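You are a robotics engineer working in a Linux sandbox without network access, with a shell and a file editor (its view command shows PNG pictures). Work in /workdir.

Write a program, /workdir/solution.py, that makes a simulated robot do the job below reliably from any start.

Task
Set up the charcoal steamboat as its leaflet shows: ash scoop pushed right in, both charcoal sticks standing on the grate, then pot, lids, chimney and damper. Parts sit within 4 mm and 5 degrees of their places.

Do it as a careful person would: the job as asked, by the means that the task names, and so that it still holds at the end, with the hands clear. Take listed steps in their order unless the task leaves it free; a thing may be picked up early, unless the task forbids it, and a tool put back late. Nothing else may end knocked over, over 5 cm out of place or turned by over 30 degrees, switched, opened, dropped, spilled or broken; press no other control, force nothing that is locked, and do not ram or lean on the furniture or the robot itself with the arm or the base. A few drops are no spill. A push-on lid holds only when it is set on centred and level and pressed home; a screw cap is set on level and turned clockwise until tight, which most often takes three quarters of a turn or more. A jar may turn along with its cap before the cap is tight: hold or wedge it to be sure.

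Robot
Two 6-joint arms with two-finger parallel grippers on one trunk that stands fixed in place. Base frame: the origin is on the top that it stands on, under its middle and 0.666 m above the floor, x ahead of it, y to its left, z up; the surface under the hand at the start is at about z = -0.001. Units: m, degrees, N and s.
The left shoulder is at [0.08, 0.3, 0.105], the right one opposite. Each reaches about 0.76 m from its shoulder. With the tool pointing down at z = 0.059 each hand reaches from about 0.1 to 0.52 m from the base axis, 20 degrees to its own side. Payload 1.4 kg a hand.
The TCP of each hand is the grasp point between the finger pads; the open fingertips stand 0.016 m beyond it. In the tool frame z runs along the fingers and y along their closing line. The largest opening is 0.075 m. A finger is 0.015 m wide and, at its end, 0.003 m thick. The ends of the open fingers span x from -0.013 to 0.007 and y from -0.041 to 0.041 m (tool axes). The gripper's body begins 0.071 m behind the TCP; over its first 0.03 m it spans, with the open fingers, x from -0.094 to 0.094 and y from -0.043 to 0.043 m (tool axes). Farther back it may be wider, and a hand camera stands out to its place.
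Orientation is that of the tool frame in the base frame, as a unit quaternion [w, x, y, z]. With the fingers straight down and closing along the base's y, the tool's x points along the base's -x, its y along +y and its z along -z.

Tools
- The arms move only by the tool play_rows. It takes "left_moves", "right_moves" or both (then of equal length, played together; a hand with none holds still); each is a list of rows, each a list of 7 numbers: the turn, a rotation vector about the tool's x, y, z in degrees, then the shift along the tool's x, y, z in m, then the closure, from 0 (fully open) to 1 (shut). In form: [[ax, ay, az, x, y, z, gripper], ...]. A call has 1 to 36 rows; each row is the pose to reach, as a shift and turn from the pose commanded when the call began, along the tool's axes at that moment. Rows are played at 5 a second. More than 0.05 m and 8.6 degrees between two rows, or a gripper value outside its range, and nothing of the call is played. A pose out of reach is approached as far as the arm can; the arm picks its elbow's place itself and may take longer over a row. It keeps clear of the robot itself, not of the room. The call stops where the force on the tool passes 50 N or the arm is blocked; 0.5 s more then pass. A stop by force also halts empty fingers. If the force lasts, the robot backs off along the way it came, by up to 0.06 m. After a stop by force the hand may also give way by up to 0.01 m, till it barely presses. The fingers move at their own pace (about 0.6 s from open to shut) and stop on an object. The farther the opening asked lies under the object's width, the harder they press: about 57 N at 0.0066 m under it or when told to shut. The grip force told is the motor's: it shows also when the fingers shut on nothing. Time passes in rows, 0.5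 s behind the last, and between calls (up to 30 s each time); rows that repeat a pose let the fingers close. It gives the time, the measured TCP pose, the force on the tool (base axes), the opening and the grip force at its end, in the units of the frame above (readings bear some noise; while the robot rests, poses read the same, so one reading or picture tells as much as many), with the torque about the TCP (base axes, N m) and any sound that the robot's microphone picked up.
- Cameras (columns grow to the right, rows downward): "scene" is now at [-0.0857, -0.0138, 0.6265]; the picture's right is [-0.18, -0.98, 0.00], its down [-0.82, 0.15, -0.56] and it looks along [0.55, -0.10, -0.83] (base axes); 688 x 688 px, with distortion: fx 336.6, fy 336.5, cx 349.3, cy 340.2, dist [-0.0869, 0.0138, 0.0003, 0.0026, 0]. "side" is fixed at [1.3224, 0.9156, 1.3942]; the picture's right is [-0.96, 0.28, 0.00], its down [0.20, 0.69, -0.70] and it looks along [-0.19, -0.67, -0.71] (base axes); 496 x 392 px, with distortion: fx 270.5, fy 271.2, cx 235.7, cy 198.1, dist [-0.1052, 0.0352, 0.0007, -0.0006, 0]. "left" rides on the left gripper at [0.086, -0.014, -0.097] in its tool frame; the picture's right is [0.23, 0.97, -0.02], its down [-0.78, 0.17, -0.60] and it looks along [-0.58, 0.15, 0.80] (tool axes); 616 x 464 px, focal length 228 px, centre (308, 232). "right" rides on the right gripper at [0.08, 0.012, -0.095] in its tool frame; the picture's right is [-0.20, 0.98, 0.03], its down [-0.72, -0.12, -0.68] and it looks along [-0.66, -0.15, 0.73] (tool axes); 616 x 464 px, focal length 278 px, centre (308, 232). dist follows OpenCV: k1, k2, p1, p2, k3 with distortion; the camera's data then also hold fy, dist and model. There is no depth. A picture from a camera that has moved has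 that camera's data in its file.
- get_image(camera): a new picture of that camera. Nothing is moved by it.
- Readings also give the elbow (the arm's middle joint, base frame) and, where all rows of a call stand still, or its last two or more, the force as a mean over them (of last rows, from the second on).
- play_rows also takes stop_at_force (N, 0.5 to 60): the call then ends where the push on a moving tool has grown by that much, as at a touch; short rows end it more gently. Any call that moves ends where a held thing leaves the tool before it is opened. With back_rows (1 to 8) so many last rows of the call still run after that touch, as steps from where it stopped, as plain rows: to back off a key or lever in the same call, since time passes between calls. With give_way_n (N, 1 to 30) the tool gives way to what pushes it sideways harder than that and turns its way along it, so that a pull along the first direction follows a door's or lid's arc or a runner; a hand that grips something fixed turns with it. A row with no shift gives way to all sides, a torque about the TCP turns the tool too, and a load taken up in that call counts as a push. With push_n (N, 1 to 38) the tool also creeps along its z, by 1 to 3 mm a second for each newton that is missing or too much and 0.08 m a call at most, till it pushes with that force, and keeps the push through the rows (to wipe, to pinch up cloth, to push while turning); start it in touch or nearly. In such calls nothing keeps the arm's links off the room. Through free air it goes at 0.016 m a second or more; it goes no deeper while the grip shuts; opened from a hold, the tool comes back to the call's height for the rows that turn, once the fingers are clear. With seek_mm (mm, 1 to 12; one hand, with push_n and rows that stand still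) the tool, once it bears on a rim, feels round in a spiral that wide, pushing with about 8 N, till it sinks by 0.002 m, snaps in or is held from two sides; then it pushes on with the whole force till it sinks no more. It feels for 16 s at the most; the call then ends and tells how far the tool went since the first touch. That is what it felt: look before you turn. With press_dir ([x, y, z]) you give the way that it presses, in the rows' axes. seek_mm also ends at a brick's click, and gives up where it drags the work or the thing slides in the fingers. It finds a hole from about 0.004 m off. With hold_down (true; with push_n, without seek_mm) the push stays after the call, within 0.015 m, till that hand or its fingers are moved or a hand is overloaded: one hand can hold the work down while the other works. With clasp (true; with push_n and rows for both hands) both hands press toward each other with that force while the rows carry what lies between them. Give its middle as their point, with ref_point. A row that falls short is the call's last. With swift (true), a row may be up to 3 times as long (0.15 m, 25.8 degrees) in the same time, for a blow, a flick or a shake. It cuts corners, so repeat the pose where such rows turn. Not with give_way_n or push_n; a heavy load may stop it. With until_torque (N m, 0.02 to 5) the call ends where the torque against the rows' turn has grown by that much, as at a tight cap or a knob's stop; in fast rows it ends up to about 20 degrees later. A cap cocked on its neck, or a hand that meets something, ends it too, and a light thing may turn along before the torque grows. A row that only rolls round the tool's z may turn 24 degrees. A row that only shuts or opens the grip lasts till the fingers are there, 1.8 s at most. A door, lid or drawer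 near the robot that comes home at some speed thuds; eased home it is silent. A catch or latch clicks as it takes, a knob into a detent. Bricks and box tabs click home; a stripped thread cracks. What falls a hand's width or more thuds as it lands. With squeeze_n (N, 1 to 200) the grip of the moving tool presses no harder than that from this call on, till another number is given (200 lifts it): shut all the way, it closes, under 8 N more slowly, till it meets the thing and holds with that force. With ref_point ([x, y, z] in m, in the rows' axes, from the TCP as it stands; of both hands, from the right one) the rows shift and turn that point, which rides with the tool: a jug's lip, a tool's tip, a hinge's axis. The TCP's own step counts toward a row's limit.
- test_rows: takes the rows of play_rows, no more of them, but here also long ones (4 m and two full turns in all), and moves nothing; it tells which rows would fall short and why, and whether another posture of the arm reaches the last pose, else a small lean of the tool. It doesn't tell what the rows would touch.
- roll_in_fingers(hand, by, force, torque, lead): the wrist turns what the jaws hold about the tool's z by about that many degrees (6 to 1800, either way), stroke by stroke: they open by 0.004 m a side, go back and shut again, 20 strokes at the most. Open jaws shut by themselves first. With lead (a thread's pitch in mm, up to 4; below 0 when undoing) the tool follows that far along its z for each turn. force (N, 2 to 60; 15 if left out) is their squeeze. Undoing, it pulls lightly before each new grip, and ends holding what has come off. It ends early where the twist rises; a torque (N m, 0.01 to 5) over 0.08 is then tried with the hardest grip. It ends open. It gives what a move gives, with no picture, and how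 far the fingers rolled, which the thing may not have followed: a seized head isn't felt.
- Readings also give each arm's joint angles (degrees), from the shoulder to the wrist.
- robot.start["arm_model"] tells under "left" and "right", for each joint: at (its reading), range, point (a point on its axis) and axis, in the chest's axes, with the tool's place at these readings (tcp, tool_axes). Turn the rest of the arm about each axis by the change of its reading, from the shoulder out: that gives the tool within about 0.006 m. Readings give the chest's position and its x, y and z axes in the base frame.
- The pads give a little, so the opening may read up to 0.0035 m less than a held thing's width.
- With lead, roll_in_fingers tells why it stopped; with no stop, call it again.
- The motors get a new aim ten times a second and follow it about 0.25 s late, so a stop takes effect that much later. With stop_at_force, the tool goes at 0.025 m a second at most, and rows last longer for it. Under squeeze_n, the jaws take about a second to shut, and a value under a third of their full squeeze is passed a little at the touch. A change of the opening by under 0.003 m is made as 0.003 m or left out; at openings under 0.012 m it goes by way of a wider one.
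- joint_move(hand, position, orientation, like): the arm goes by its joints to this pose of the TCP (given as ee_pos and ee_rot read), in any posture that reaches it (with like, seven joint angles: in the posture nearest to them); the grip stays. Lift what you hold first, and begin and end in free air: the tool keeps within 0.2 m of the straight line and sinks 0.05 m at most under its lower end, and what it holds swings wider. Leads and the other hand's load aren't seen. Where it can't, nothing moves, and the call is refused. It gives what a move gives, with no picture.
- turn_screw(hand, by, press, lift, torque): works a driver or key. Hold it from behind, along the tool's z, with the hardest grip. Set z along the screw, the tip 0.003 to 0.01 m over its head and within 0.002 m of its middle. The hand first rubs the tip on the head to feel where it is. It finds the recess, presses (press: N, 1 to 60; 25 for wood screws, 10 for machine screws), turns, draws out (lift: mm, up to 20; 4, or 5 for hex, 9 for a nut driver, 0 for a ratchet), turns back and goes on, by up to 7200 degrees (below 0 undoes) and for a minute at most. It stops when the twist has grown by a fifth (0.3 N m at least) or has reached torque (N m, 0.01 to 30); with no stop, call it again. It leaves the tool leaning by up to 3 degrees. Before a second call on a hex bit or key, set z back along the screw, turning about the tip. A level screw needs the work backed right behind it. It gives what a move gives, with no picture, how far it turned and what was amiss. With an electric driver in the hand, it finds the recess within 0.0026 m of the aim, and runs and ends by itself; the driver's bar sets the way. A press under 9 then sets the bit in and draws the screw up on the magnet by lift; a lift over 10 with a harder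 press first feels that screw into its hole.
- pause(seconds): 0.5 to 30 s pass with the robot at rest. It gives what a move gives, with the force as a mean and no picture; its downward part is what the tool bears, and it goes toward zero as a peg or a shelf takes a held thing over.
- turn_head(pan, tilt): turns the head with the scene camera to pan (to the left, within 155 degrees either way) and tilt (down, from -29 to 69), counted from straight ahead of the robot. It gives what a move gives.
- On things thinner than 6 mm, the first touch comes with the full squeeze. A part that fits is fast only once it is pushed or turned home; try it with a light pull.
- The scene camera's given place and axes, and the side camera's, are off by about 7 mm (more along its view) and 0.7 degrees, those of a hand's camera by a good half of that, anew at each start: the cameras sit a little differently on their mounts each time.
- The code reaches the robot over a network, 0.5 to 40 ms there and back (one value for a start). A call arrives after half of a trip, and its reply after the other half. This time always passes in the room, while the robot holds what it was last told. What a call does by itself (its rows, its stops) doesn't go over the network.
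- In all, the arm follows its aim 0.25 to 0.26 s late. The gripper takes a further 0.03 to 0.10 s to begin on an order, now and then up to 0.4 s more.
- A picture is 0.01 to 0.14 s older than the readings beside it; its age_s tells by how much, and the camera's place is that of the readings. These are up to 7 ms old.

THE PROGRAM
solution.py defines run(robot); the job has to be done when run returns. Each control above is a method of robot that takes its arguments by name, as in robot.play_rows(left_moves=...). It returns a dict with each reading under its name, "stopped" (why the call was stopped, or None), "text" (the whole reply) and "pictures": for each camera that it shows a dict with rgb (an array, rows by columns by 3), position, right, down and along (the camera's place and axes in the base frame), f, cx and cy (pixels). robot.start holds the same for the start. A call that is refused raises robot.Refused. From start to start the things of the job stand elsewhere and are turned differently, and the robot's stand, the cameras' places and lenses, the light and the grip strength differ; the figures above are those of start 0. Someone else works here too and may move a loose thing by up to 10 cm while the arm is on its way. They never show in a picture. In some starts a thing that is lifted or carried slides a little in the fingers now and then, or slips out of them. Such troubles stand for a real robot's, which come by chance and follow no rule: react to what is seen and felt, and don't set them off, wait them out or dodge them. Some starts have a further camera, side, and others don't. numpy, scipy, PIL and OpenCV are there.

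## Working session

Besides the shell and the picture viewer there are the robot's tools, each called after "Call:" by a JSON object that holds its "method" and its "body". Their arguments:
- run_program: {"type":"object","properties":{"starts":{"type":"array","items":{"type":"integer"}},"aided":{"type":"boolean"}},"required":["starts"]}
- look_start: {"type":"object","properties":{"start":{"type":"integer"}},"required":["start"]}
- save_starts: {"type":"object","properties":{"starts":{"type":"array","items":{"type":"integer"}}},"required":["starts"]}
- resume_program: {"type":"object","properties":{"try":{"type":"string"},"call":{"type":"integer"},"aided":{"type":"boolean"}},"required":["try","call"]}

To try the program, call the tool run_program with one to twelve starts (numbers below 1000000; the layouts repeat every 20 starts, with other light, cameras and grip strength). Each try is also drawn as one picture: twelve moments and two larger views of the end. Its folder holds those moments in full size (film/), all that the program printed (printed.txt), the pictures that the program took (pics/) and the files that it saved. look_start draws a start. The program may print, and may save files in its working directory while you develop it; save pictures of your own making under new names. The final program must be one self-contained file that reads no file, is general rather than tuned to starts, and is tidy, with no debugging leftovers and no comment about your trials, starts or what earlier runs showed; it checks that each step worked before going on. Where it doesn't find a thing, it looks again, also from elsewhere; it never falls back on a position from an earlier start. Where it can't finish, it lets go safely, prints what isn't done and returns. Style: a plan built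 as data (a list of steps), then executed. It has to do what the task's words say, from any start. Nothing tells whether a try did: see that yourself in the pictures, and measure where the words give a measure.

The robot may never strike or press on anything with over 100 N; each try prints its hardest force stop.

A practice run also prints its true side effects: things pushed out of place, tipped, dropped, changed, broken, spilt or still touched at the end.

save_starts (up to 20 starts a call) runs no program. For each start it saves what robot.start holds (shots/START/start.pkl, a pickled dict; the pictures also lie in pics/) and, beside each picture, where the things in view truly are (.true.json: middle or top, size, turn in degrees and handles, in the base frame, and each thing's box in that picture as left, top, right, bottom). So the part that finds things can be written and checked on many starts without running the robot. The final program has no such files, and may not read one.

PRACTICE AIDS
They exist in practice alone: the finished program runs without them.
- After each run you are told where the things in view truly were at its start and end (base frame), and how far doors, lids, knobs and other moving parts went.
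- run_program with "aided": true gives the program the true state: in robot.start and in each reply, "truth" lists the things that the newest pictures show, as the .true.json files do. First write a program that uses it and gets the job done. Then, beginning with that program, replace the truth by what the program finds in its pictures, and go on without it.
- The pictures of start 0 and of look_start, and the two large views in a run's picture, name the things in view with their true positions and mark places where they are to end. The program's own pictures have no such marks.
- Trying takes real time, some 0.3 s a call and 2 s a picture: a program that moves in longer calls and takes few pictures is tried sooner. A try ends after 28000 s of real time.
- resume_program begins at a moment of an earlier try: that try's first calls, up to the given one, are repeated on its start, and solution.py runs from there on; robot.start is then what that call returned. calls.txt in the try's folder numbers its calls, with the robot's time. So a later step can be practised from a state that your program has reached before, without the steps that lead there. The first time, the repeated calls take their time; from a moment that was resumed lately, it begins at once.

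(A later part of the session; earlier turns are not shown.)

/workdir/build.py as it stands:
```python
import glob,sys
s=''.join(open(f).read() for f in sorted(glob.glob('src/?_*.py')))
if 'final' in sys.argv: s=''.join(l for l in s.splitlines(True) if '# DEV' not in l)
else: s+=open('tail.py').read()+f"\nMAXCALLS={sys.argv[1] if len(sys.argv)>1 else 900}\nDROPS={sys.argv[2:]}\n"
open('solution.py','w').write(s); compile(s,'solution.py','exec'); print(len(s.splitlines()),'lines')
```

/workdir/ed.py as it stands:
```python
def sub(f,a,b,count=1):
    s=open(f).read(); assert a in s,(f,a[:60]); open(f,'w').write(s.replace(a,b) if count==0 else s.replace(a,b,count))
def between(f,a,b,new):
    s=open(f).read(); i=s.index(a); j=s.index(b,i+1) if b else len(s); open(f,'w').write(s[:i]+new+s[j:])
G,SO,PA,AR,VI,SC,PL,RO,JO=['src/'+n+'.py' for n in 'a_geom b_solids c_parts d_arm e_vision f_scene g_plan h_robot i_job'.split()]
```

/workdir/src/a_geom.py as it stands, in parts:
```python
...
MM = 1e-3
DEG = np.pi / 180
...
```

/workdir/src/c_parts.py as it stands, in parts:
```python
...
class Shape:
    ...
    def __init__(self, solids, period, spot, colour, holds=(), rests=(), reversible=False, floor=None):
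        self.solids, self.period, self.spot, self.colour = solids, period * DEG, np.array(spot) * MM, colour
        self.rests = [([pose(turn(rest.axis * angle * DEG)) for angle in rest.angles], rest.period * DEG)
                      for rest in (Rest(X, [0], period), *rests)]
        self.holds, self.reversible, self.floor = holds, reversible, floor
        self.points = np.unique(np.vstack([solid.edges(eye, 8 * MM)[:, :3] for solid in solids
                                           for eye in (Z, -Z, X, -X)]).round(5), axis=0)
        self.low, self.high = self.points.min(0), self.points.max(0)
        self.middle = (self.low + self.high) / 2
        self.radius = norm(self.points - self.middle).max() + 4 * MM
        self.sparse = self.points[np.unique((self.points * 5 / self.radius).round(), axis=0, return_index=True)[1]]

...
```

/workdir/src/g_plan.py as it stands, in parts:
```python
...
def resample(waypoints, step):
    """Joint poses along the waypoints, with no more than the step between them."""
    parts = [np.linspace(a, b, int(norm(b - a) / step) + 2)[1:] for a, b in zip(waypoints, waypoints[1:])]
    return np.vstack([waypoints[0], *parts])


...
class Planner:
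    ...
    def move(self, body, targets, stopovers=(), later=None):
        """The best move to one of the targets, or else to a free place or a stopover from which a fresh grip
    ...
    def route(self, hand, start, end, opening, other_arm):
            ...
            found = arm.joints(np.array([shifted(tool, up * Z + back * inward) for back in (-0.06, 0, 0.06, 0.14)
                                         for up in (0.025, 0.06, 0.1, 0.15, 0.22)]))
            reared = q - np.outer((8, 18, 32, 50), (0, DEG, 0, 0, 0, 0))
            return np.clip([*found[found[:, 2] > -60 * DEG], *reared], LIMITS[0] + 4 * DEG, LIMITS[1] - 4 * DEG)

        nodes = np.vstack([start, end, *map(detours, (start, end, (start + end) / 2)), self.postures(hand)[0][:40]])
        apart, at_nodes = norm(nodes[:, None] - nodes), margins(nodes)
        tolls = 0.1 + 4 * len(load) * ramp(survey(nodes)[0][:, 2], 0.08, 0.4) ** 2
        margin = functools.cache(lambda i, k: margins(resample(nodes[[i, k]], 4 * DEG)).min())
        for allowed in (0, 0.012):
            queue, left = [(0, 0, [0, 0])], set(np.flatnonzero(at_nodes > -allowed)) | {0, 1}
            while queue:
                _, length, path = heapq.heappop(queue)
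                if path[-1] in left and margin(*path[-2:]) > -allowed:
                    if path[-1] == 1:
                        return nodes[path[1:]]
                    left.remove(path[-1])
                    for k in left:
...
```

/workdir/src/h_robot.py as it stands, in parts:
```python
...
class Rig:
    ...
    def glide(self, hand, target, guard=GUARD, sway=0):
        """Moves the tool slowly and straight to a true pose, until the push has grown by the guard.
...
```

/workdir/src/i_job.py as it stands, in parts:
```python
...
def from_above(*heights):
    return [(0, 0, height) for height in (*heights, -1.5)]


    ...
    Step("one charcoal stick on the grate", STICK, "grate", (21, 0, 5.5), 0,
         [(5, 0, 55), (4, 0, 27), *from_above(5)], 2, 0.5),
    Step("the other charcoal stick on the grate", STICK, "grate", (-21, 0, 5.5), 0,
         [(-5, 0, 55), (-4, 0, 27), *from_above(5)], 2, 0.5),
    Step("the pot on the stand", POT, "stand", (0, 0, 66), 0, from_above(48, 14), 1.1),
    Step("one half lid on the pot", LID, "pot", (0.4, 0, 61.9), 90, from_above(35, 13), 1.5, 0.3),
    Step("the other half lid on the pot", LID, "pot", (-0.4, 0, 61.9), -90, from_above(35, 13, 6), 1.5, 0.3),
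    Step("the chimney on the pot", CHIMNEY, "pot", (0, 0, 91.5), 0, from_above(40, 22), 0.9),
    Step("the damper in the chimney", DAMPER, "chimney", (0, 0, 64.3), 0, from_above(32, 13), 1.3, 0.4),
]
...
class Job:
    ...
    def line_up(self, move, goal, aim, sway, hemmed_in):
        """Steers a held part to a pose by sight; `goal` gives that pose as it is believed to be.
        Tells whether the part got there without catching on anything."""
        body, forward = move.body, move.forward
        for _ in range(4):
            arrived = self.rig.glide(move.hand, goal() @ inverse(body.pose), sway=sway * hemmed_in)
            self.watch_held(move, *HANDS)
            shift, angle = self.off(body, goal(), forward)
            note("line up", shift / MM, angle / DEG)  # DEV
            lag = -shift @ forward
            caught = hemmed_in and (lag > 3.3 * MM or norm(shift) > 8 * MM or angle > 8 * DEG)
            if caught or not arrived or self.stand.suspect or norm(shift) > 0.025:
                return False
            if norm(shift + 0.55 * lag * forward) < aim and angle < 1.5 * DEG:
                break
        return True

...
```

```bash
cd /workdir && cat > e1.py <<'E'
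from ed import *
sub(PA,"self.points * 5 / self.radius","self.points * 8 / self.radius")
sub(PL,"resample(nodes[[i, k]], 4 * DEG)).min())\n        for allowed in (0, 0.012):","resample(nodes[[i, k]], 2.5 * DEG)).min())\n        for allowed in (0, 5 * MM, 12 * MM):")
sub(JO,"[(5, 0, 55),","[(5, 0, 61),"); sub(JO,"[(-5, 0, 55),","[(-5, 0, 61),")
sub(JO,"from_above(35, 13), 1.5, 0.3","from_above(47, 13, 5), 1.3, 0.4")
sub(JO,"from_above(35, 13, 6), 1.5, 0.3","from_above(47, 13, 5), 1.3, 0.4")
sub(JO,"from_above(48, 14), 1.1","from_above(48, 14, 3), 1.1")
sub(JO,"from_above(32, 13), 1.3, 0.4","from_above(32, 13, 3), 1.2, 0.5")
sub(JO,"""        for _ in range(4):
            arrived = self.rig.glide(move.hand""","""        for _ in range(6):
            arrived = self.rig.glide(move.hand""")
E
python e1.py; timeout 560 python mock.py 20 21 23 27 28 29 31 33 34 35
```

```text
== 20 sc:r-0/2v3 gr:r10/0v9 st:l45/3v0 st:l30/2v1 po:l30/0v2 li:r30/1v1 li:r20/0v2 ch:r40/1v2 da:r30/2v1 282s sim 44s
== 21 sc:r10/2v2 gr:l10/0v1 st:l30/2v1 st:l20/1v1 po:l30/0v2 li:r20/2v1 li:r40/3v2 ch:r40/0v1 da:l50/4v1 308s sim 61s
== 23 sc:l-10/2v11 gr:l10/0v1 st:l30/2v1 st:l45/2v2 po:l30/0v3 li:l30/1v14 li:l30/1v2 ch:l40/0v2 da:r50/4v0 318s sim 49s
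== 28 sc:r20/3v3 sc:r20/1v2 gr:l20/0v1 st:l20/2v1 st:l20/1v1 po:l30/0v2 li:r30/1v1 li:r-10/3v7 li:l30/0v3 ch:r45/1v0 da:l40/2v0 359s sim 63s
== 27 sc:l-0/2v11 gr:l10/0v2 st:l-0/2v3 st:l10/2v2 po:l20/0v2 li:r20/0v0 li:r10/3v3 li:l20/0v8 ch:l40/1v4 da:l-30/4v6 da:l30/1v0 349s sim 99s
== 31 sc:r-0/3v5 gr:l20/0v1 st:l50/2v1 st:l65/5v1 po:l40/0v3 li:r40/1v0 li:r30/1v3 ch:r45/1v3 da:r50/2v1 301s sim 57s
== 29 sc:r20/2v2 gr:r20/0v8 st:l30/2v1 st:l65/9v2 po:l40/1v3 li:r30/0v0 li:r30/1v2 ch:r50/1v2 da:r45/2v1 304s sim 89s
== 33 sc:r-10/2v4 gr:l20/0v1 st:l20/2v1 st:l20/2v1 po:l30/0v2 li:r20/0v1 li:r20/1v2 ch:r30/0v1 da:r30/2v1 282s sim 43s
== 34 sc:r-10/3v4 gr:r10/0v7 st:l30/2v1 st:l20/2v1 po:l30/1v3 li:r20/2v1 li:r20/0v2 ch:r40/0v3 da:r40/2v0 294s sim 46s
== 35 sc:r20/1v2 gr:l20/0v0 st:l30/2v0 st:l30/2v1 po:l30/0v3 li:r30/1v1 li:r50/1v6 ch:r40/1v4 da:l-30/4v5 da:l40/1v0 317s sim 72s
```

```bash
cd /workdir && python build.py 800
```

```text
2064 lines
```

Call:
{"method": "run_program", "body": {"starts": [42,44,45,46,48,51,53,55,56,57,58,59], "aided": true}}

```text
start 42: the program ran to its end; ended at 515 s after 336 calls; force stops 0; side effects: none; picture: runs/019_start42/film.png
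truly, at the start (base frame, m): ash scoop middle [0.239, -0.136, 0.023], turned -132.0 degrees; fire grate middle [0.27, 0.118, 0.032], turned -5.0 degrees; charcoal stick middle [0.25, 0.219, 0.03], turned 161.0 degrees; charcoal stick middle [0.278, 0.278, 0.03], turned 99.0 degrees; steamboat pot middle [0.414, 0.183, 0.062], turned 57.0 degrees; half lid middle [0.382, -0.252, 0.022], turned 97.0 degrees; half lid middle [0.268, -0.3, 0.022], turned 79.0 degrees; chimney middle [0.424, -0.109, 0.044], turned 127.0 degrees; damper middle [0.442, -0.016, 0.026], turned 76.0 degrees; oyster sauce bottle middle [0.561, 0.386, 0.124], turned -150.0 degrees; staff t-shirt middle [0.344, 0.465, 0.038], its own corners (two of the hem, then the upper outer ends) [[0.256, 0.467, 0.002], [0.355, 0.481, 0.0], [0.256, 0.355, 0.01], [0.286, 0.527, -0.001]], the middle of its top edge [0.442, 0.423, 0.003], 12% lying open; steamboat board middle [0.333, -0.03, 0.004], turned -97.0 degrees; steamboat leaflet middle [0.584, -0.059, 0.125], turned -97.0 degrees; steamboat stand middle [0.284, -0.024, 0.045], turned -97.0 degrees
truly, at the end (base frame, m): ash scoop middle [0.245, -0.02, 0.034], turned -97.0 degrees; charcoal stick middle [0.282, -0.045, 0.077], turned 84.0 degrees; charcoal stick middle [0.288, -0.006, 0.077], turned 23.0 degrees; steamboat pot middle [0.285, -0.023, 0.124], turned 83.0 degrees; half lid middle [0.279, -0.071, 0.142], turned -7.0 degrees; half lid middle [0.29, 0.028, 0.142], turned 174.0 degrees; chimney middle [0.285, -0.023, 0.191], turned 61.0 degrees; damper middle [0.285, -0.024, 0.235], turned 98.0 degrees; staff t-shirt middle [0.344, 0.465, 0.038], its own corners (two of the hem, then the upper outer ends) [[0.256, 0.467, 0.002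], [0.355, 0.481, 0.0], [0.256, 0.355, 0.01], [0.286, 0.527, -0.001]], the middle of its top edge [0.442, 0.423, 0.003], 12% lying open; oyster sauce bottle middle [0.561, 0.386, 0.124], turned -150.0 degrees; steamboat stand middle [0.284, -0.024, 0.045], turned -97.0 degrees; steamboat board middle [0.333, -0.03, 0.004], turned -97.0 degrees; folded staff t-shirt middle [0.218, 0.72, 0.026], turned -95.0 degrees; folded staff t-shirt middle [0.212, 0.715, 0.008], turned -98.0 degrees
The steamboat is set up.
942 s real, 139 s cpu

start 44: the program did not end by itself; ended at 182 s after 117 calls; force stops 0; side effects: none; picture: runs/019_start44/film.png
truly, at the start (base frame, m): ash scoop middle [0.26, -0.166, 0.015], turned -90.0 degrees; fire grate middle [0.245, 0.082, 0.024], turned -12.0 degrees; charcoal stick middle [0.136, 0.231, 0.003], turned 85.0 degrees; charcoal stick middle [0.23, 0.206, 0.022], turned 100.0 degrees; steamboat pot middle [0.373, 0.162, 0.053], turned 126.0 degrees; half lid middle [0.391, -0.294, 0.015], turned 88.0 degrees; half lid middle [0.28, -0.292, 0.015], turned -89.0 degrees; chimney middle [0.458, -0.131, 0.036], turned 167.0 degrees; damper middle [0.418, -0.069, 0.019], turned 62.0 degrees; staff t-shirt middle [0.275, 0.439, 0.031], its own corners (two of the hem, then the upper outer ends) [[0.188, 0.429, -0.004], [0.285, 0.456, -0.007], [0.202, 0.318, 0.003], [0.21, 0.493, -0.007]], the middle of its top edge [0.379, 0.409, -0.004], 12% lying open; light soy bottle middle [0.592, -0.425, 0.112], turned 108.0 degrees; steamboat board middle [0.328, -0.054, -0.003], turned -89.0 degrees; steamboat stand middle [0.279, -0.055, 0.037], turned -89.0 degrees; steamboat leaflet middle [0.586, -0.068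, 0.106], turned -89.0 degrees
truly, at the end (base frame, m): ash scoop middle [0.242, -0.054, 0.026], turned -89.0 degrees; fire grate middle [0.278, -0.055, 0.065], turned 90.0 degrees; charcoal stick middle [0.136, 0.231, 0.003], turned 85.0 degrees; charcoal stick middle [0.23, 0.206, 0.022], turned 100.0 degrees; steamboat pot middle [0.373, 0.162, 0.053], turned 126.0 degrees; half lid middle [0.391, -0.294, 0.015], turned 88.0 degrees; half lid middle [0.28, -0.292, 0.015], turned -89.0 degrees; chimney middle [0.458, -0.131, 0.036], turned 167.0 degrees; damper middle [0.418, -0.069, 0.019], turned 62.0 degrees; steamboat stand middle [0.279, -0.055, 0.037], turned -89.0 degrees; steamboat board middle [0.328, -0.054, -0.003], turned -89.0 degrees; steamboat leaflet middle [0.586, -0.068, 0.106], turned -89.0 degrees; light soy bottle middle [0.592, -0.425, 0.112], turned 108.0 degrees

start 45: the program did not end by itself; ended at 141 s after 97 calls; force stops 0; side effects: none; picture: runs/019_start45/film.png
truly, at the start (base frame, m): ash scoop middle [0.335, -0.103, 0.022], turned 87.0 degrees; fire grate middle [0.289, 0.21, 0.033], turned 22.0 degrees; charcoal stick middle [0.264, 0.353, 0.031], turned 60.0 degrees; charcoal stick middle [0.152, 0.387, 0.018], turned -5.0 degrees; steamboat pot middle [0.447, 0.284, 0.069], turned 91.0 degrees; half lid middle [0.48, -0.227, 0.021], turned -78.0 degrees; half lid middle [0.353, -0.259, 0.021], turned 140.0 degrees; chimney middle [0.519, -0.04, 0.048], turned -5.0 degrees; damper middle [0.485, 0.05, 0.026], turned 61.0 degrees; steamboat stand middle [0.338, 0.029, 0.049], turned -87.0 degrees; steamboat board middle [0.393, 0.032, 0.0], turned -87.0 degrees; staff t-shirt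 middle [0.306, 0.602, 0.042], its own corners (two of the hem, then the upper outer ends) [[0.205, 0.588, -0.003], [0.316, 0.623, -0.005], [0.228, 0.459, 0.006], [0.228, 0.663, -0.006]], the middle of its top edge [0.427, 0.574, -0.002], 12% lying open; steamboat leaflet middle [0.687, 0.048, 0.148], turned -87.0 degrees
truly, at the end (base frame, m): ash scoop middle [0.297, 0.027, 0.035], turned -87.0 degrees; fire grate middle [0.289, 0.21, 0.033], turned 22.0 degrees; charcoal stick middle [0.264, 0.353, 0.031], turned 60.0 degrees; charcoal stick middle [0.152, 0.387, 0.018], turned -5.0 degrees; steamboat pot middle [0.447, 0.284, 0.069], turned 91.0 degrees; half lid middle [0.48, -0.227, 0.021], turned -78.0 degrees; half lid middle [0.353, -0.259, 0.021], turned 140.0 degrees; chimney middle [0.519, -0.04, 0.048], turned -5.0 degrees; damper middle [0.485, 0.05, 0.026], turned 61.0 degrees; steamboat stand middle [0.338, 0.029, 0.049], turned -87.0 degrees; steamboat board middle [0.393, 0.032, 0.0], turned -87.0 degrees; staff t-shirt middle [0.306, 0.602, 0.042], its own corners (two of the hem, then the upper outer ends) [[0.205, 0.588, -0.003], [0.316, 0.623, -0.005], [0.228, 0.459, 0.006], [0.228, 0.663, -0.006]], the middle of its top edge [0.427, 0.574, -0.002], 12% lying open; steamboat leaflet middle [0.687, 0.048, 0.148], turned -87.0 degrees

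start 46: the program ran to its end; ended at 549 s after 336 calls; force stops 0; side effects: none; picture: runs/019_start46/film.png
truly, at the start (base frame, m): ash scoop middle [0.256, -0.171, 0.023], turned 95.0 degrees; fire grate middle [0.215, 0.11, 0.032], turned -115.0 degrees; charcoal stick middle [0.12, 0.194, 0.011], turned 93.0 degrees; charcoal stick middle [0.173, 0.236, 0.03], turned -175.0 degrees; steamboat pot middle [0.375, 0.171, 0.062], turned -97.0 degrees; half lid middle [0.424, -0.269, 0.022], turned 101.0 degrees; half lid middle [0.303, -0.285, 0.022], turned -83.0 degrees; chimney middle [0.419, -0.132, 0.044], turned 173.0 degrees; damper middle [0.43, -0.033, 0.026], turned -132.0 degrees; staff t-shirt middle [0.233, 0.448, 0.039], its own corners (two of the hem, then the upper outer ends) [[0.146, 0.432, 0.003], [0.24, 0.466, 0.0], [0.169, 0.321, 0.01], [0.163, 0.498, 0.0]], the middle of its top edge [0.338, 0.427, 0.003], 12% lying open; light soy bottle middle [0.548, -0.497, 0.12], turned 101.0 degrees; steamboat board middle [0.323, -0.042, 0.004], turned -85.0 degrees; steamboat stand middle [0.276, -0.047, 0.045], turned -85.0 degrees; steamboat leaflet middle [0.577, -0.02, 0.116], turned -85.0 degrees
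truly, at the end (base frame, m): ash scoop middle [0.237, -0.051, 0.034], turned -85.0 degrees; fire grate middle [0.275, -0.046, 0.075], turned -85.0 degrees; charcoal stick middle [0.274, -0.027, 0.078], turned -27.0 degrees; steamboat pot middle [0.276, -0.046, 0.126], turned -84.0 degrees; half lid middle [0.271, 0.002, 0.144], turned -175.0 degrees; half lid middle [0.28, -0.093, 0.144], turned 5.0 degrees; chimney middle [0.276, -0.046, 0.194], turned 117.0 degrees; damper middle [0.276, -0.045, 0.239], turned -158.0 degrees; staff t-shirt middle [0.233, 0.448, 0.039], its own corners (two of the hem, then the upper outer ends) [[0.146, 0.432, 0.003], [0.24, 0.466, 0.0], [0.169, 0.321, 0.01], [0.163, 0.498, 0.0]], the middle of its top edge [0.338, 0.427, 0.003], 12% lying open; light soy bottle middle [0.548, -0.497, 0.12], turned 101.0 degrees; steamboat stand middle [0.276, -0.047, 0.045], turned -85.0 degrees; steamboat board middle [0.323, -0.042, 0.004], turned -85.0 degrees; folded staff t-shirt middle [0.057, 0.674, 0.026], turned -84.0 degrees; folded staff t-shirt middle [0.052, 0.668, 0.008], turned -86.0 degrees
The steamboat is set up.
1058 s real, 174 s cpu

start 48: the program ran to its end; ended at 604 s after 392 calls; force stops 0; side effects: none; picture: runs/019_start48/film.png
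truly, at the start (base frame, m): ash scoop middle [0.326, -0.102, 0.023], turned 81.0 degrees; fire grate middle [0.286, 0.246, 0.033], turned -123.0 degrees; charcoal stick middle [0.245, 0.313, 0.031], turned 119.0 degrees; charcoal stick middle [0.252, 0.376, 0.031], turned -86.0 degrees; steamboat pot middle [0.434, 0.326, 0.066], turned -72.0 degrees; half lid middle [0.547, -0.25, 0.023], turned -66.0 degrees; half lid middle [0.378, -0.281, 0.023], turned -94.0 degrees; chimney middle [0.468, -0.109, 0.047], turned -122.0 degrees; damper middle [0.549, 0.046, 0.027], turned -137.0 degrees; steamboat stand middle [0.344, 0.065, 0.047], turned -85.0 degrees; steamboat board middle [0.398, 0.07, 0.003], turned -85.0 degrees; steamboat leaflet middle [0.687, 0.095, 0.142], turned -85.0 degrees; staff t-shirt middle [0.295, 0.628, 0.044], its own corners (two of the hem, then the upper outer ends) [[0.197, 0.61, 0.003], [0.305, 0.65, -0.001], [0.222, 0.484, 0.009], [0.216, 0.685, -0.001]], the middle of its top edge [0.416, 0.604, 0.003], 12% lying open; oyster sauce bottle middle [0.516, 0.637, 0.129], turned 139.0 degrees
truly, at the end (base frame, m): ash scoop middle [0.303, 0.063, 0.035], turned -85.0 degrees; fire grate middle [0.343, 0.066, 0.079], turned 95.0 degrees; charcoal stick middle [0.342, 0.086, 0.083], turned 94.0 degrees; charcoal stick middle [0.346, 0.045, 0.083], turned 94.0 degrees; steamboat pot middle [0.345, 0.066, 0.134], turned -86.0 degrees; half lid middle [0.349, 0.016, 0.154], turned 5.0 degrees; half lid middle [0.341, 0.118, 0.154], turned -175.0 degrees; chimney middle [0.345, 0.066, 0.209], turned -173.0 degrees; damper middle [0.345, 0.065, 0.257], turned -132.0 degrees; staff t-shirt middle [0.295, 0.628, 0.044], its own corners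 (two of the hem, then the upper outer ends) [[0.197, 0.61, 0.003], [0.305, 0.65, -0.001], [0.222, 0.484, 0.009], [0.216, 0.685, -0.001]], the middle of its top edge [0.416, 0.604, 0.003], 12% lying open; steamboat stand middle [0.344, 0.065, 0.047], turned -85.0 degrees; steamboat board middle [0.398, 0.07, 0.003], turned -85.0 degrees; oyster sauce bottle middle [0.516, 0.637, 0.129], turned 139.0 degrees
The steamboat is set up.
1089 s real, 158 s cpu

start 51: the program ran to its end; ended at 558 s after 353 calls; force stops 0; side effects: none; picture: runs/019_start51/film.png
truly, at the start (base frame, m): ash scoop middle [0.228, -0.143, 0.02], turned 102.0 degrees; fire grate middle [0.212, 0.179, 0.032], turned -36.0 degrees; charcoal stick middle [0.266, 0.352, 0.029], turned 171.0 degrees; charcoal stick middle [0.147, 0.422, 0.003], turned -129.0 degrees; steamboat pot middle [0.382, 0.229, 0.07], turned 50.0 degrees; half lid middle [0.379, -0.31, 0.019], turned 72.0 degrees; half lid middle [0.237, -0.292, 0.019], turned 37.0 degrees; chimney middle [0.452, -0.101, 0.048], turned 84.0 degrees; damper middle [0.429, -0.023, 0.025], turned 33.0 degrees; staff t-shirt middle [0.315, 0.555, 0.037], its own corners (two of the hem, then the upper outer ends) [[0.216, 0.555, -0.006], [0.327, 0.573, -0.008], [0.22, 0.428, 0.003], [0.249, 0.624, -0.009]], the middle of its top edge [0.427, 0.512, -0.005], 12% lying open; steamboat board middle [0.32, -0.004, -0.003], turned -95.0 degrees; steamboat leaflet middle [0.605, -0.029, 0.131], turned -95.0 degrees; steamboat stand middle [0.265, 0.0, 0.048], turned -95.0 degrees; rice wine bottle middle [0.092, 0.543, 0.126], turned -10.0 degrees
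truly, at the end (base frame, m): ash scoop middle [0.224, 0.004, 0.034], turned -95.0 degrees; charcoal stick middle [0.264, -0.022, 0.091], turned 23.0 degrees; steamboat pot middle [0.266, 0.001, 0.151], turned 85.0 degrees; half lid middle [0.27, 0.052, 0.175], turned 175.0 degrees; half lid middle [0.262, -0.051, 0.175], turned -5.0 degrees; chimney middle [0.267, 0.0, 0.239], turned 114.0 degrees; damper middle [0.268, 0.001, 0.295], turned -31.0 degrees; staff t-shirt middle [0.315, 0.555, 0.037], its own corners (two of the hem, then the upper outer ends) [[0.216, 0.555, -0.006], [0.327, 0.573, -0.008], [0.22, 0.428, 0.003], [0.249, 0.624, -0.009]], the middle of its top edge [0.427, 0.512, -0.005], 12% lying open; rice wine bottle middle [0.092, 0.543, 0.126], turned -10.0 degrees; steamboat stand middle [0.265, 0.0, 0.048], turned -95.0 degrees; steamboat board middle [0.32, -0.004, -0.003], turned -95.0 degrees
The steamboat is set up.
1024 s real, 157 s cpu

start 53: the program ran to its end; ended at 659 s after 396 calls; force stops 0; side effects: none; picture: runs/019_start53/film.png
truly, at the start (base frame, m): ash scoop middle [0.222, -0.19, 0.016], turned 83.0 degrees; fire grate middle [0.245, 0.094, 0.025], turned -50.0 degrees; charcoal stick middle [0.132, 0.146, 0.013], turned 33.0 degrees; charcoal stick middle [0.231, 0.189, 0.023], turned 144.0 degrees; steamboat pot middle [0.385, 0.154, 0.052], turned 175.0 degrees; half lid middle [0.342, -0.327, 0.016], turned -94.0 degrees; half lid middle [0.235, -0.305, 0.016], turned -107.0 degrees; chimney middle [0.423, -0.128, 0.036], turned 67.0 degrees; damper middle [0.436, -0.07, 0.02], turned 53.0 degrees; staff t-shirt middle [0.316, 0.426, 0.034], its own corners (two of the hem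, then the upper outer ends) [[0.226, 0.425, -0.002], [0.327, 0.442, -0.005], [0.229, 0.311, 0.005], [0.255, 0.488, -0.005]], the middle of its top edge [0.417, 0.385, -0.002], 12% lying open; steamboat leaflet middle [0.578, -0.11, 0.107], turned -94.0 degrees; steamboat board middle [0.318, -0.079, -0.001], turned -95.0 degrees; steamboat stand middle [0.269, -0.075, 0.037], turned -95.0 degrees
truly, at the end (base frame, m): ash scoop middle [0.233, -0.07, 0.026], turned -95.0 degrees; fire grate middle [0.269, -0.075, 0.064], turned 85.0 degrees; steamboat pot middle [0.269, -0.074, 0.11], turned 85.0 degrees; half lid middle [0.264, -0.119, 0.127], turned -5.0 degrees; half lid middle [0.274, -0.029, 0.127], turned 174.0 degrees; chimney middle [0.269, -0.074, 0.174], turned 27.0 degrees; damper middle [0.269, -0.074, 0.214], turned 16.0 degrees; staff t-shirt middle [0.316, 0.426, 0.034], its own corners (two of the hem, then the upper outer ends) [[0.226, 0.425, -0.002], [0.327, 0.442, -0.005], [0.229, 0.311, 0.005], [0.255, 0.488, -0.005]], the middle of its top edge [0.417, 0.385, -0.002], 12% lying open; steamboat stand middle [0.269, -0.075, 0.037], turned -95.0 degrees; steamboat board middle [0.318, -0.079, -0.001], turned -95.0 degrees; folded staff t-shirt middle [0.181, 0.683, 0.021], turned -94.0 degrees; folded staff t-shirt middle [0.175, 0.677, 0.003], turned -97.0 degrees; steamboat leaflet middle [0.578, -0.11, 0.107], turned -94.0 degrees
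The steamboat is set up.
1187 s real, 168 s cpu

start 55: the program did not end by itself; ended at 56 s after 27 calls; force stops 0; side effects: none; picture: runs/019_start55/film.png
truly, at the start (base frame, m): ash scoop middle [0.323, -0.088, 0.024], turned -98.0 degrees; fire grate middle [0.301, 0.215, 0.034], turned -168.0 degrees; charcoal stick middle [0.301, 0.297, 0.032], turned -53.0 degrees; charcoal stick middle [0.189, 0.352, 0.02], turned 129.0 degrees; steamboat pot middle [0.451, 0.3, 0.066], turned 82.0 degrees; half lid middle [0.529, -0.279, 0.024], turned 111.0 degrees; half lid middle [0.31, -0.257, 0.024], turned -71.0 degrees; chimney middle [0.543, -0.03, 0.047], turned 176.0 degrees; damper middle [0.503, 0.09, 0.028], turned 46.0 degrees; vacuum flask middle [0.228, -0.503, 0.14], turned 61.0 degrees; steamboat stand middle [0.355, 0.04, 0.048], turned -89.0 degrees; steamboat board middle [0.409, 0.042, 0.005], turned -89.0 degrees; rice wine bottle middle [0.57, 0.56, 0.132], turned -23.0 degrees; staff t-shirt middle [0.34, 0.609, 0.045], its own corners (two of the hem, then the upper outer ends) [[0.24, 0.597, 0.004], [0.351, 0.63, 0.0], [0.258, 0.469, 0.011], [0.264, 0.671, 0.0]], the middle of its top edge [0.46, 0.577, 0.004], 12% lying open; steamboat leaflet middle [0.703, 0.04, 0.141], turned -89.0 degrees
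truly, at the end (base frame, m): ash scoop middle [0.323, -0.088, 0.024], turned -98.0 degrees; fire grate middle [0.301, 0.215, 0.034], turned -168.0 degrees; charcoal stick middle [0.301, 0.297, 0.032], turned -53.0 degrees; charcoal stick middle [0.189, 0.352, 0.02], turned 129.0 degrees; steamboat pot middle [0.451, 0.3, 0.066], turned 82.0 degrees; half lid middle [0.529, -0.279, 0.024], turned 111.0 degrees; half lid middle [0.31, -0.257, 0.024], turned -71.0 degrees; chimney middle [0.543, -0.03, 0.047], turned 176.0 degrees; damper middle [0.503, 0.09, 0.028], turned 46.0 degrees; steamboat stand middle [0.355, 0.04, 0.048], turned -89.0 degrees; steamboat board middle [0.409, 0.042, 0.005], turned -89.0 degrees; steamboat leaflet middle [0.703, 0.04, 0.141], turned -89.0 degrees; rice wine bottle middle [0.57, 0.56, 0.132], turned -23.0 degrees; vacuum flask middle [0.228, -0.503, 0.14], turned 61.0 degrees; staff t-shirt middle [0.34, 0.609, 0.045], its own corners (two of the hem, then the upper outer ends) [[0.24, 0.597, 0.004], [0.351, 0.63, 0.0], [0.258, 0.469, 0.011], [0.264, 0.671, 0.0]], the middle of its top edge [0.46, 0.577, 0.004], 12% lying open

start 56: the program ran to its end; ended at 479 s after 326 calls; force stops 0; side effects: none; picture: runs/019_start56/film.png
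truly, at the start (base frame, m): ash scoop middle [0.27, -0.259, 0.015], turned 101.0 degrees; fire grate middle [0.226, -0.008, 0.024], turned -120.0 degrees; charcoal stick middle [0.198, 0.087, 0.022], turned 85.0 degrees; charcoal stick middle [0.087, 0.098, 0.012], turned 126.0 degrees; steamboat pot middle [0.355, 0.063, 0.051], turned 121.0 degrees; half lid middle [0.42, -0.404, 0.015], turned -96.0 degrees; half lid middle [0.307, -0.38, 0.015], turned 95.0 degrees; chimney middle [0.446, -0.273, 0.035], turned 178.0 degrees; damper middle [0.464, -0.069, 0.019], turned -87.0 degrees; staff t-shirt middle [0.245, 0.355, 0.032], its own corners (two of the hem, then the upper outer ends) [[0.158, 0.338, -0.003], [0.253, 0.373, -0.005], [0.181, 0.228, 0.004], [0.175, 0.404, -0.006]], the middle of its top edge [0.35, 0.334, -0.002], 12% lying open; steamboat board middle [0.337, -0.133, -0.002], turned -85.0 degrees; steamboat stand middle [0.286, -0.138, 0.035], turned -85.0 degrees; steamboat leaflet middle [0.589, -0.111, 0.106], turned -85.0 degrees; light soy bottle middle [0.166, -0.622, 0.114], turned -121.0 degrees; noodle press leaflet middle [0.475, 0.504, -0.181], turned -85.0 degrees; mooncake leaflet middle [0.277, 0.486, -0.181], turned -85.0 degrees
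truly, at the end (base frame, m): ash scoop middle [0.251, -0.142, 0.025], turned -85.0 degrees; fire grate middle [0.286, -0.138, 0.062], turned 96.0 degrees; charcoal stick middle [0.286, -0.119, 0.065], turned 94.0 degrees; steamboat pot middle [0.287, -0.139, 0.108], turned 95.0 degrees; half lid middle [0.291, -0.183, 0.124], turned 6.0 degrees; half lid middle [0.283, -0.094, 0.124], turned -175.0 degrees; chimney middle [0.288, -0.139, 0.169], turned 123.0 degrees; damper middle [0.288, -0.138, 0.209], turned -50.0 degrees; staff t-shirt middle [0.245, 0.355, 0.032], its own corners (two of the hem, then the upper outer ends) [[0.158, 0.338, -0.003], [0.253, 0.373, -0.005], [0.181, 0.228, 0.004], [0.175, 0.404, -0.006]], the middle of its top edge [0.35, 0.334, -0.002], 12% lying open; steamboat stand middle [0.286, -0.138, 0.035], turned -85.0 degrees; light soy bottle middle [0.166, -0.622, 0.114], turned -121.0 degrees; steamboat board middle [0.337, -0.133, -0.002], turned -85.0 degrees; folded staff t-shirt middle [0.069, 0.58, 0.019], turned -84.0 degrees; folded staff t-shirt middle [0.064, 0.574, 0.002], turned -86.0 degrees; steamboat leaflet middle [0.589, -0.111, 0.106], turned -85.0 degrees
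The steamboat is set up.
887 s real, 129 s cpu

start 57: the program ran to its end; ended at 560 s after 365 calls; force stops 0; side effects: none; picture: runs/019_start57/film.png
truly, at the start (base frame, m): ash scoop middle [0.282, -0.175, 0.018], turned 80.0 degrees; fire grate middle [0.27, 0.112, 0.027], turned -70.0 degrees; charcoal stick middle [0.166, 0.209, 0.006], turned -92.0 degrees; charcoal stick middle [0.22, 0.301, 0.025], turned 95.0 degrees; steamboat pot middle [0.437, 0.187, 0.058], turned -67.0 degrees; half lid middle [0.429, -0.341, 0.017], turned -62.0 degrees; half lid middle [0.294, -0.332, 0.017], turned 87.0 degrees; chimney middle [0.469, -0.127, 0.04], turned -131.0 degrees; damper middle [0.487, -0.03, 0.022], turned -55.0 degrees; staff t-shirt middle [0.348, 0.508, 0.037], its own corners (two of the hem, then the upper outer ends) [[0.25, 0.505, -0.002], [0.36, 0.527, -0.005], [0.257, 0.38, 0.005], [0.28, 0.574, -0.006]], the middle of its top edge [0.46, 0.467, -0.002], 12% lying open; steamboat board middle [0.367, -0.042, -0.001], turned -94.0 degrees; peanuts jar middle [0.598, -0.496, 0.06], turned 84.0 degrees; steamboat stand middle [0.311, -0.039, 0.04], turned -94.0 degrees; steamboat leaflet middle [0.648, -0.075, 0.114], turned -93.0 degrees
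truly, at the end (base frame, m): ash scoop middle [0.269, -0.035, 0.029], turned -93.0 degrees; charcoal stick middle [0.313, -0.018, 0.074], turned 84.0 degrees; charcoal stick middle [0.31, -0.061, 0.074], turned -33.0 degrees; steamboat pot middle [0.312, -0.039, 0.122], turned -94.0 degrees; half lid middle [0.309, -0.091, 0.141], turned -4.0 degrees; half lid middle [0.316, 0.015, 0.141], turned 176.0 degrees; chimney middle [0.313, -0.039, 0.192], turned -165.0 degrees; damper middle [0.313, -0.04, 0.236], turned -89.0 degrees; staff t-shirt middle [0.348, 0.508, 0.037], its own corners (two of the hem, then the upper outer ends) [[0.25, 0.505, -0.002], [0.36, 0.527, -0.005], [0.257, 0.38, 0.005], [0.28, 0.574, -0.006]], the middle of its top edge [0.46, 0.467, -0.002], 12% lying open; steamboat stand middle [0.311, -0.039, 0.04], turned -94.0 degrees; steamboat board middle [0.367, -0.042, -0.001], turned -94.0 degrees; peanuts jar middle [0.598, -0.496, 0.06], turned 84.0 degrees
The steamboat is set up.
1045 s real, 168 s cpu

start 58: the program ran to its end; ended at 644 s after 413 calls; force stops 0; side effects: none; picture: runs/019_start58/film.png
truly, at the start (base frame, m): ash scoop middle [0.268, -0.132, 0.02], turned 90.0 degrees; fire grate middle [0.232, 0.142, 0.029], turned 103.0 degrees; charcoal stick middle [0.125, 0.246, 0.01], turned 92.0 degrees; charcoal stick middle [0.215, 0.296, 0.027], turned 24.0 degrees; steamboat pot middle [0.384, 0.204, 0.056], turned -47.0 degrees; half lid middle [0.421, -0.225, 0.02], turned 108.0 degrees; half lid middle [0.296, -0.249, 0.02], turned 93.0 degrees; chimney middle [0.427, -0.084, 0.04], turned -166.0 degrees; damper middle [0.431, 0.02, 0.024], turned -167.0 degrees; staff t-shirt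 middle [0.259, 0.48, 0.036], its own corners (two of the hem, then the upper outer ends) [[0.172, 0.466, 0.002], [0.268, 0.498, 0.0], [0.192, 0.356, 0.009], [0.192, 0.531, -0.001]], the middle of its top edge [0.363, 0.456, 0.002], 12% lying open; steamboat board middle [0.333, -0.008, 0.003], turned -87.0 degrees; steamboat stand middle [0.284, -0.011, 0.041], turned -87.0 degrees; steamboat leaflet middle [0.585, 0.006, 0.111], turned -87.0 degrees; food tin middle [0.079, 0.494, 0.051], turned 132.0 degrees
truly, at the end (base frame, m): ash scoop middle [0.248, -0.012, 0.03], turned -87.0 degrees; fire grate middle [0.284, -0.012, 0.068], turned 93.0 degrees; charcoal stick middle [0.284, 0.008, 0.071], turned -27.0 degrees; charcoal stick middle [0.285, -0.031, 0.071], turned -148.0 degrees; steamboat pot middle [0.285, -0.01, 0.114], turned -86.0 degrees; half lid middle [0.282, 0.034, 0.131], turned -177.0 degrees; half lid middle [0.287, -0.055, 0.131], turned 3.0 degrees; chimney middle [0.285, -0.011, 0.177], turned 167.0 degrees; damper middle [0.286, -0.012, 0.218], turned -164.0 degrees; staff t-shirt middle [0.259, 0.48, 0.036], its own corners (two of the hem, then the upper outer ends) [[0.172, 0.466, 0.002], [0.268, 0.498, 0.0], [0.192, 0.356, 0.009], [0.192, 0.531, -0.001]], the middle of its top edge [0.363, 0.456, 0.002], 12% lying open; food tin middle [0.079, 0.494, 0.051], turned 132.0 degrees; steamboat stand middle [0.284, -0.011, 0.041], turned -87.0 degrees; steamboat board middle [0.333, -0.008, 0.003], turned -87.0 degrees; folded staff t-shirt middle [0.092, 0.709, 0.024], turned -86.0 degrees; folded staff t-shirt middle [0.087, 0.703, 0.007], turned -88.0 degrees
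The steamboat is set up.
1181 s real, 187 s cpu

start 59: the program ran to its end; ended at 652 s after 370 calls; force stops 0; side effects: none; picture: runs/019_start59/film.png
truly, at the start (base frame, m): ash scoop middle [0.306, -0.168, 0.014], turned 90.0 degrees; fire grate middle [0.249, 0.111, 0.023], turned 95.0 degrees; charcoal stick middle [0.24, 0.185, 0.021], turned 100.0 degrees; charcoal stick middle [0.066, 0.16, 0.011], turned -30.0 degrees; steamboat pot middle [0.402, 0.178, 0.05], turned 94.0 degrees; half lid middle [0.453, -0.272, 0.014], turned -95.0 degrees; half lid middle [0.299, -0.3, 0.014], turned -112.0 degrees; chimney middle [0.47, -0.139, 0.034], turned -122.0 degrees; damper middle [0.448, 0.002, 0.018], turned 116.0 degrees; staff t-shirt middle [0.254, 0.475, 0.033], its own corners (two of the hem, then the upper outer ends) [[0.163, 0.456, -0.004], [0.262, 0.494, -0.007], [0.19, 0.341, 0.003], [0.18, 0.525, -0.007]], the middle of its top edge [0.365, 0.455, -0.004], 12% lying open; steamboat stand middle [0.311, -0.04, 0.035], turned -84.0 degrees; spray bottle middle [0.67, -0.395, 0.123], turned 77.0 degrees; steamboat board middle [0.36, -0.034, -0.003], turned -84.0 degrees; steamboat leaflet middle [0.63, -0.025, 0.104], turned -84.0 degrees
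truly, at the end (base frame, m): ash scoop middle [0.271, -0.044, 0.024], turned -84.0 degrees; fire grate middle [0.31, -0.04, 0.062], turned 97.0 degrees; charcoal stick middle [0.313, -0.061, 0.065], turned 35.0 degrees; charcoal stick middle [0.309, -0.019, 0.065], turned 96.0 degrees; steamboat pot middle [0.31, -0.04, 0.108], turned 96.0 degrees; half lid middle [0.316, -0.088, 0.125], turned 7.0 degrees; half lid middle [0.306, 0.01, 0.125], turned -174.0 degrees; chimney middle [0.312, -0.04, 0.171], turned -175.0 degrees; damper middle [0.312, -0.041, 0.212], turned 124.0 degrees; staff t-shirt middle [0.254, 0.475, 0.033], its own corners (two of the hem, then the upper outer ends) [[0.163, 0.456, -0.004], [0.262, 0.494, -0.007], [0.19, 0.341, 0.003], [0.18, 0.525, -0.007]], the middle of its top edge [0.365, 0.455, -0.004], 12% lying open; steamboat stand middle [0.311, -0.04, 0.035], turned -84.0 degrees; steamboat board middle [0.36, -0.034, -0.003], turned -84.0 degrees; spray bottle middle [0.67, -0.395, 0.123], turned 77.0 degrees
The steamboat is set up.
1283 s real, 253 s cpu
```

```bash
cd /workdir; for s in 44 45 55; do d=runs/019_start$s; ls -la $d | head -12; cat $d/printed.txt | tail -3; tail -2 $d/calls.txt | cut -c1-150; tail -2 $d/notes.txt | cut -c1-150; done; free -m; cat /sys/fs/cgroup/memory.max /sys/fs/cgroup/memory.events /sys/fs/cgroup/memory.peak 2>/dev/null; df -h /workdir | tail -1; dmesg 2>/dev/null | tail -3
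```

```text
total 1412
drwxr-xr-x  4 agent agent    4096 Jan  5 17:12 .
drwxr-xr-x 92 agent agent    4096 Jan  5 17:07 ..
-rw-r--r--  1 agent agent    2385 Jan  1  1970 calls.txt
drwxr-xr-x  2 agent agent    4096 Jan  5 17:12 film
-rw-r--r--  1 agent agent 1304870 Jan  1  1970 film.png
-rw-r--r--  1 agent agent    6027 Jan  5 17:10 notes.txt
drwxr-xr-x  2 agent agent    4096 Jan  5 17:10 pics
-rw-r--r--  1 agent agent       0 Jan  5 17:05 printed.txt
-rw-r--r--  1 agent agent  107103 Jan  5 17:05 solution.py
116 182.4 s get_image
117 182.5 s get_image
[117 313s]   look 58 l r boar:9/9 stan:9/9 pot:9/- fid:9/9 sid:9/8 grat:9/9 scoo:7/7 chim:8/6 damp:8/6 stic:-/3
[117 313s] SITS? grate [-1.2  0.3 -0. ] 0.6
total 1340
drwxr-xr-x  4 agent agent    4096 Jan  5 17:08 .
drwxr-xr-x 92 agent agent    4096 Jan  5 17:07 ..
-rw-r--r--  1 agent agent    1957 Jan  1  1970 calls.txt
drwxr-xr-x  2 agent agent    4096 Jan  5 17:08 film
-rw-r--r--  1 agent agent 1230988 Jan  1  1970 film.png
-rw-r--r--  1 agent agent    4316 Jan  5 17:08 notes.txt
drwxr-xr-x  2 agent agent    4096 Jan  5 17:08 pics
-rw-r--r--  1 agent agent       0 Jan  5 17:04 printed.txt
-rw-r--r--  1 agent agent  107103 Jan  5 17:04 solution.py
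96 141.1 s get_image
97 141.1 s get_image
[97 250s]   look 46 l r boar:8/9 stan:10/9 pot:9/9 grat:10/9 scoo:8/8 chim:8/- damp:8/8 ftic:9/- stic:8/-
[97 250s] SITS? scoop [-1.2 -0.   0.2] 1.4
total 1220
drwxr-xr-x  4 agent agent    4096 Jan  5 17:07 .
drwxr-xr-x 92 agent agent    4096 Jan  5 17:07 ..
-rw-r--r--  1 agent agent     519 Jan  1  1970 calls.txt
drwxr-xr-x  2 agent agent    4096 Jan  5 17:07 film
-rw-r--r--  1 agent agent 1111114 Jan  1  1970 film.png
-rw-r--r--  1 agent agent     203 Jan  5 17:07 notes.txt
drwxr-xr-x  2 agent agent    4096 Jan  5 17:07 pics
-rw-r--r--  1 agent agent       0 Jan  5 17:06 printed.txt
-rw-r--r--  1 agent agent  107103 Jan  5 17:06 solution.py
26 55.9 s play_rows
27 55.9 s get_image
[24 63s]   look 0 l r boar:9/9 stan:9/8 pot:8/8 fid:-/8 sid:9/9 grat:10/- scoo:8/7 chim:8/6 damp:8/6 ftic:9/-
[24 63s] MOVE scoop right cost 1.5 to [312.7  37.   12.2] tilt 20.0 width 18.2 slant 0.2 0.0
               total        used        free      shared  buff/cache   available
Mem:            3983         378        2952          13         894        3605
Swap:              0           0           0
/dev/vda        252G   13G   69G  16% /
```

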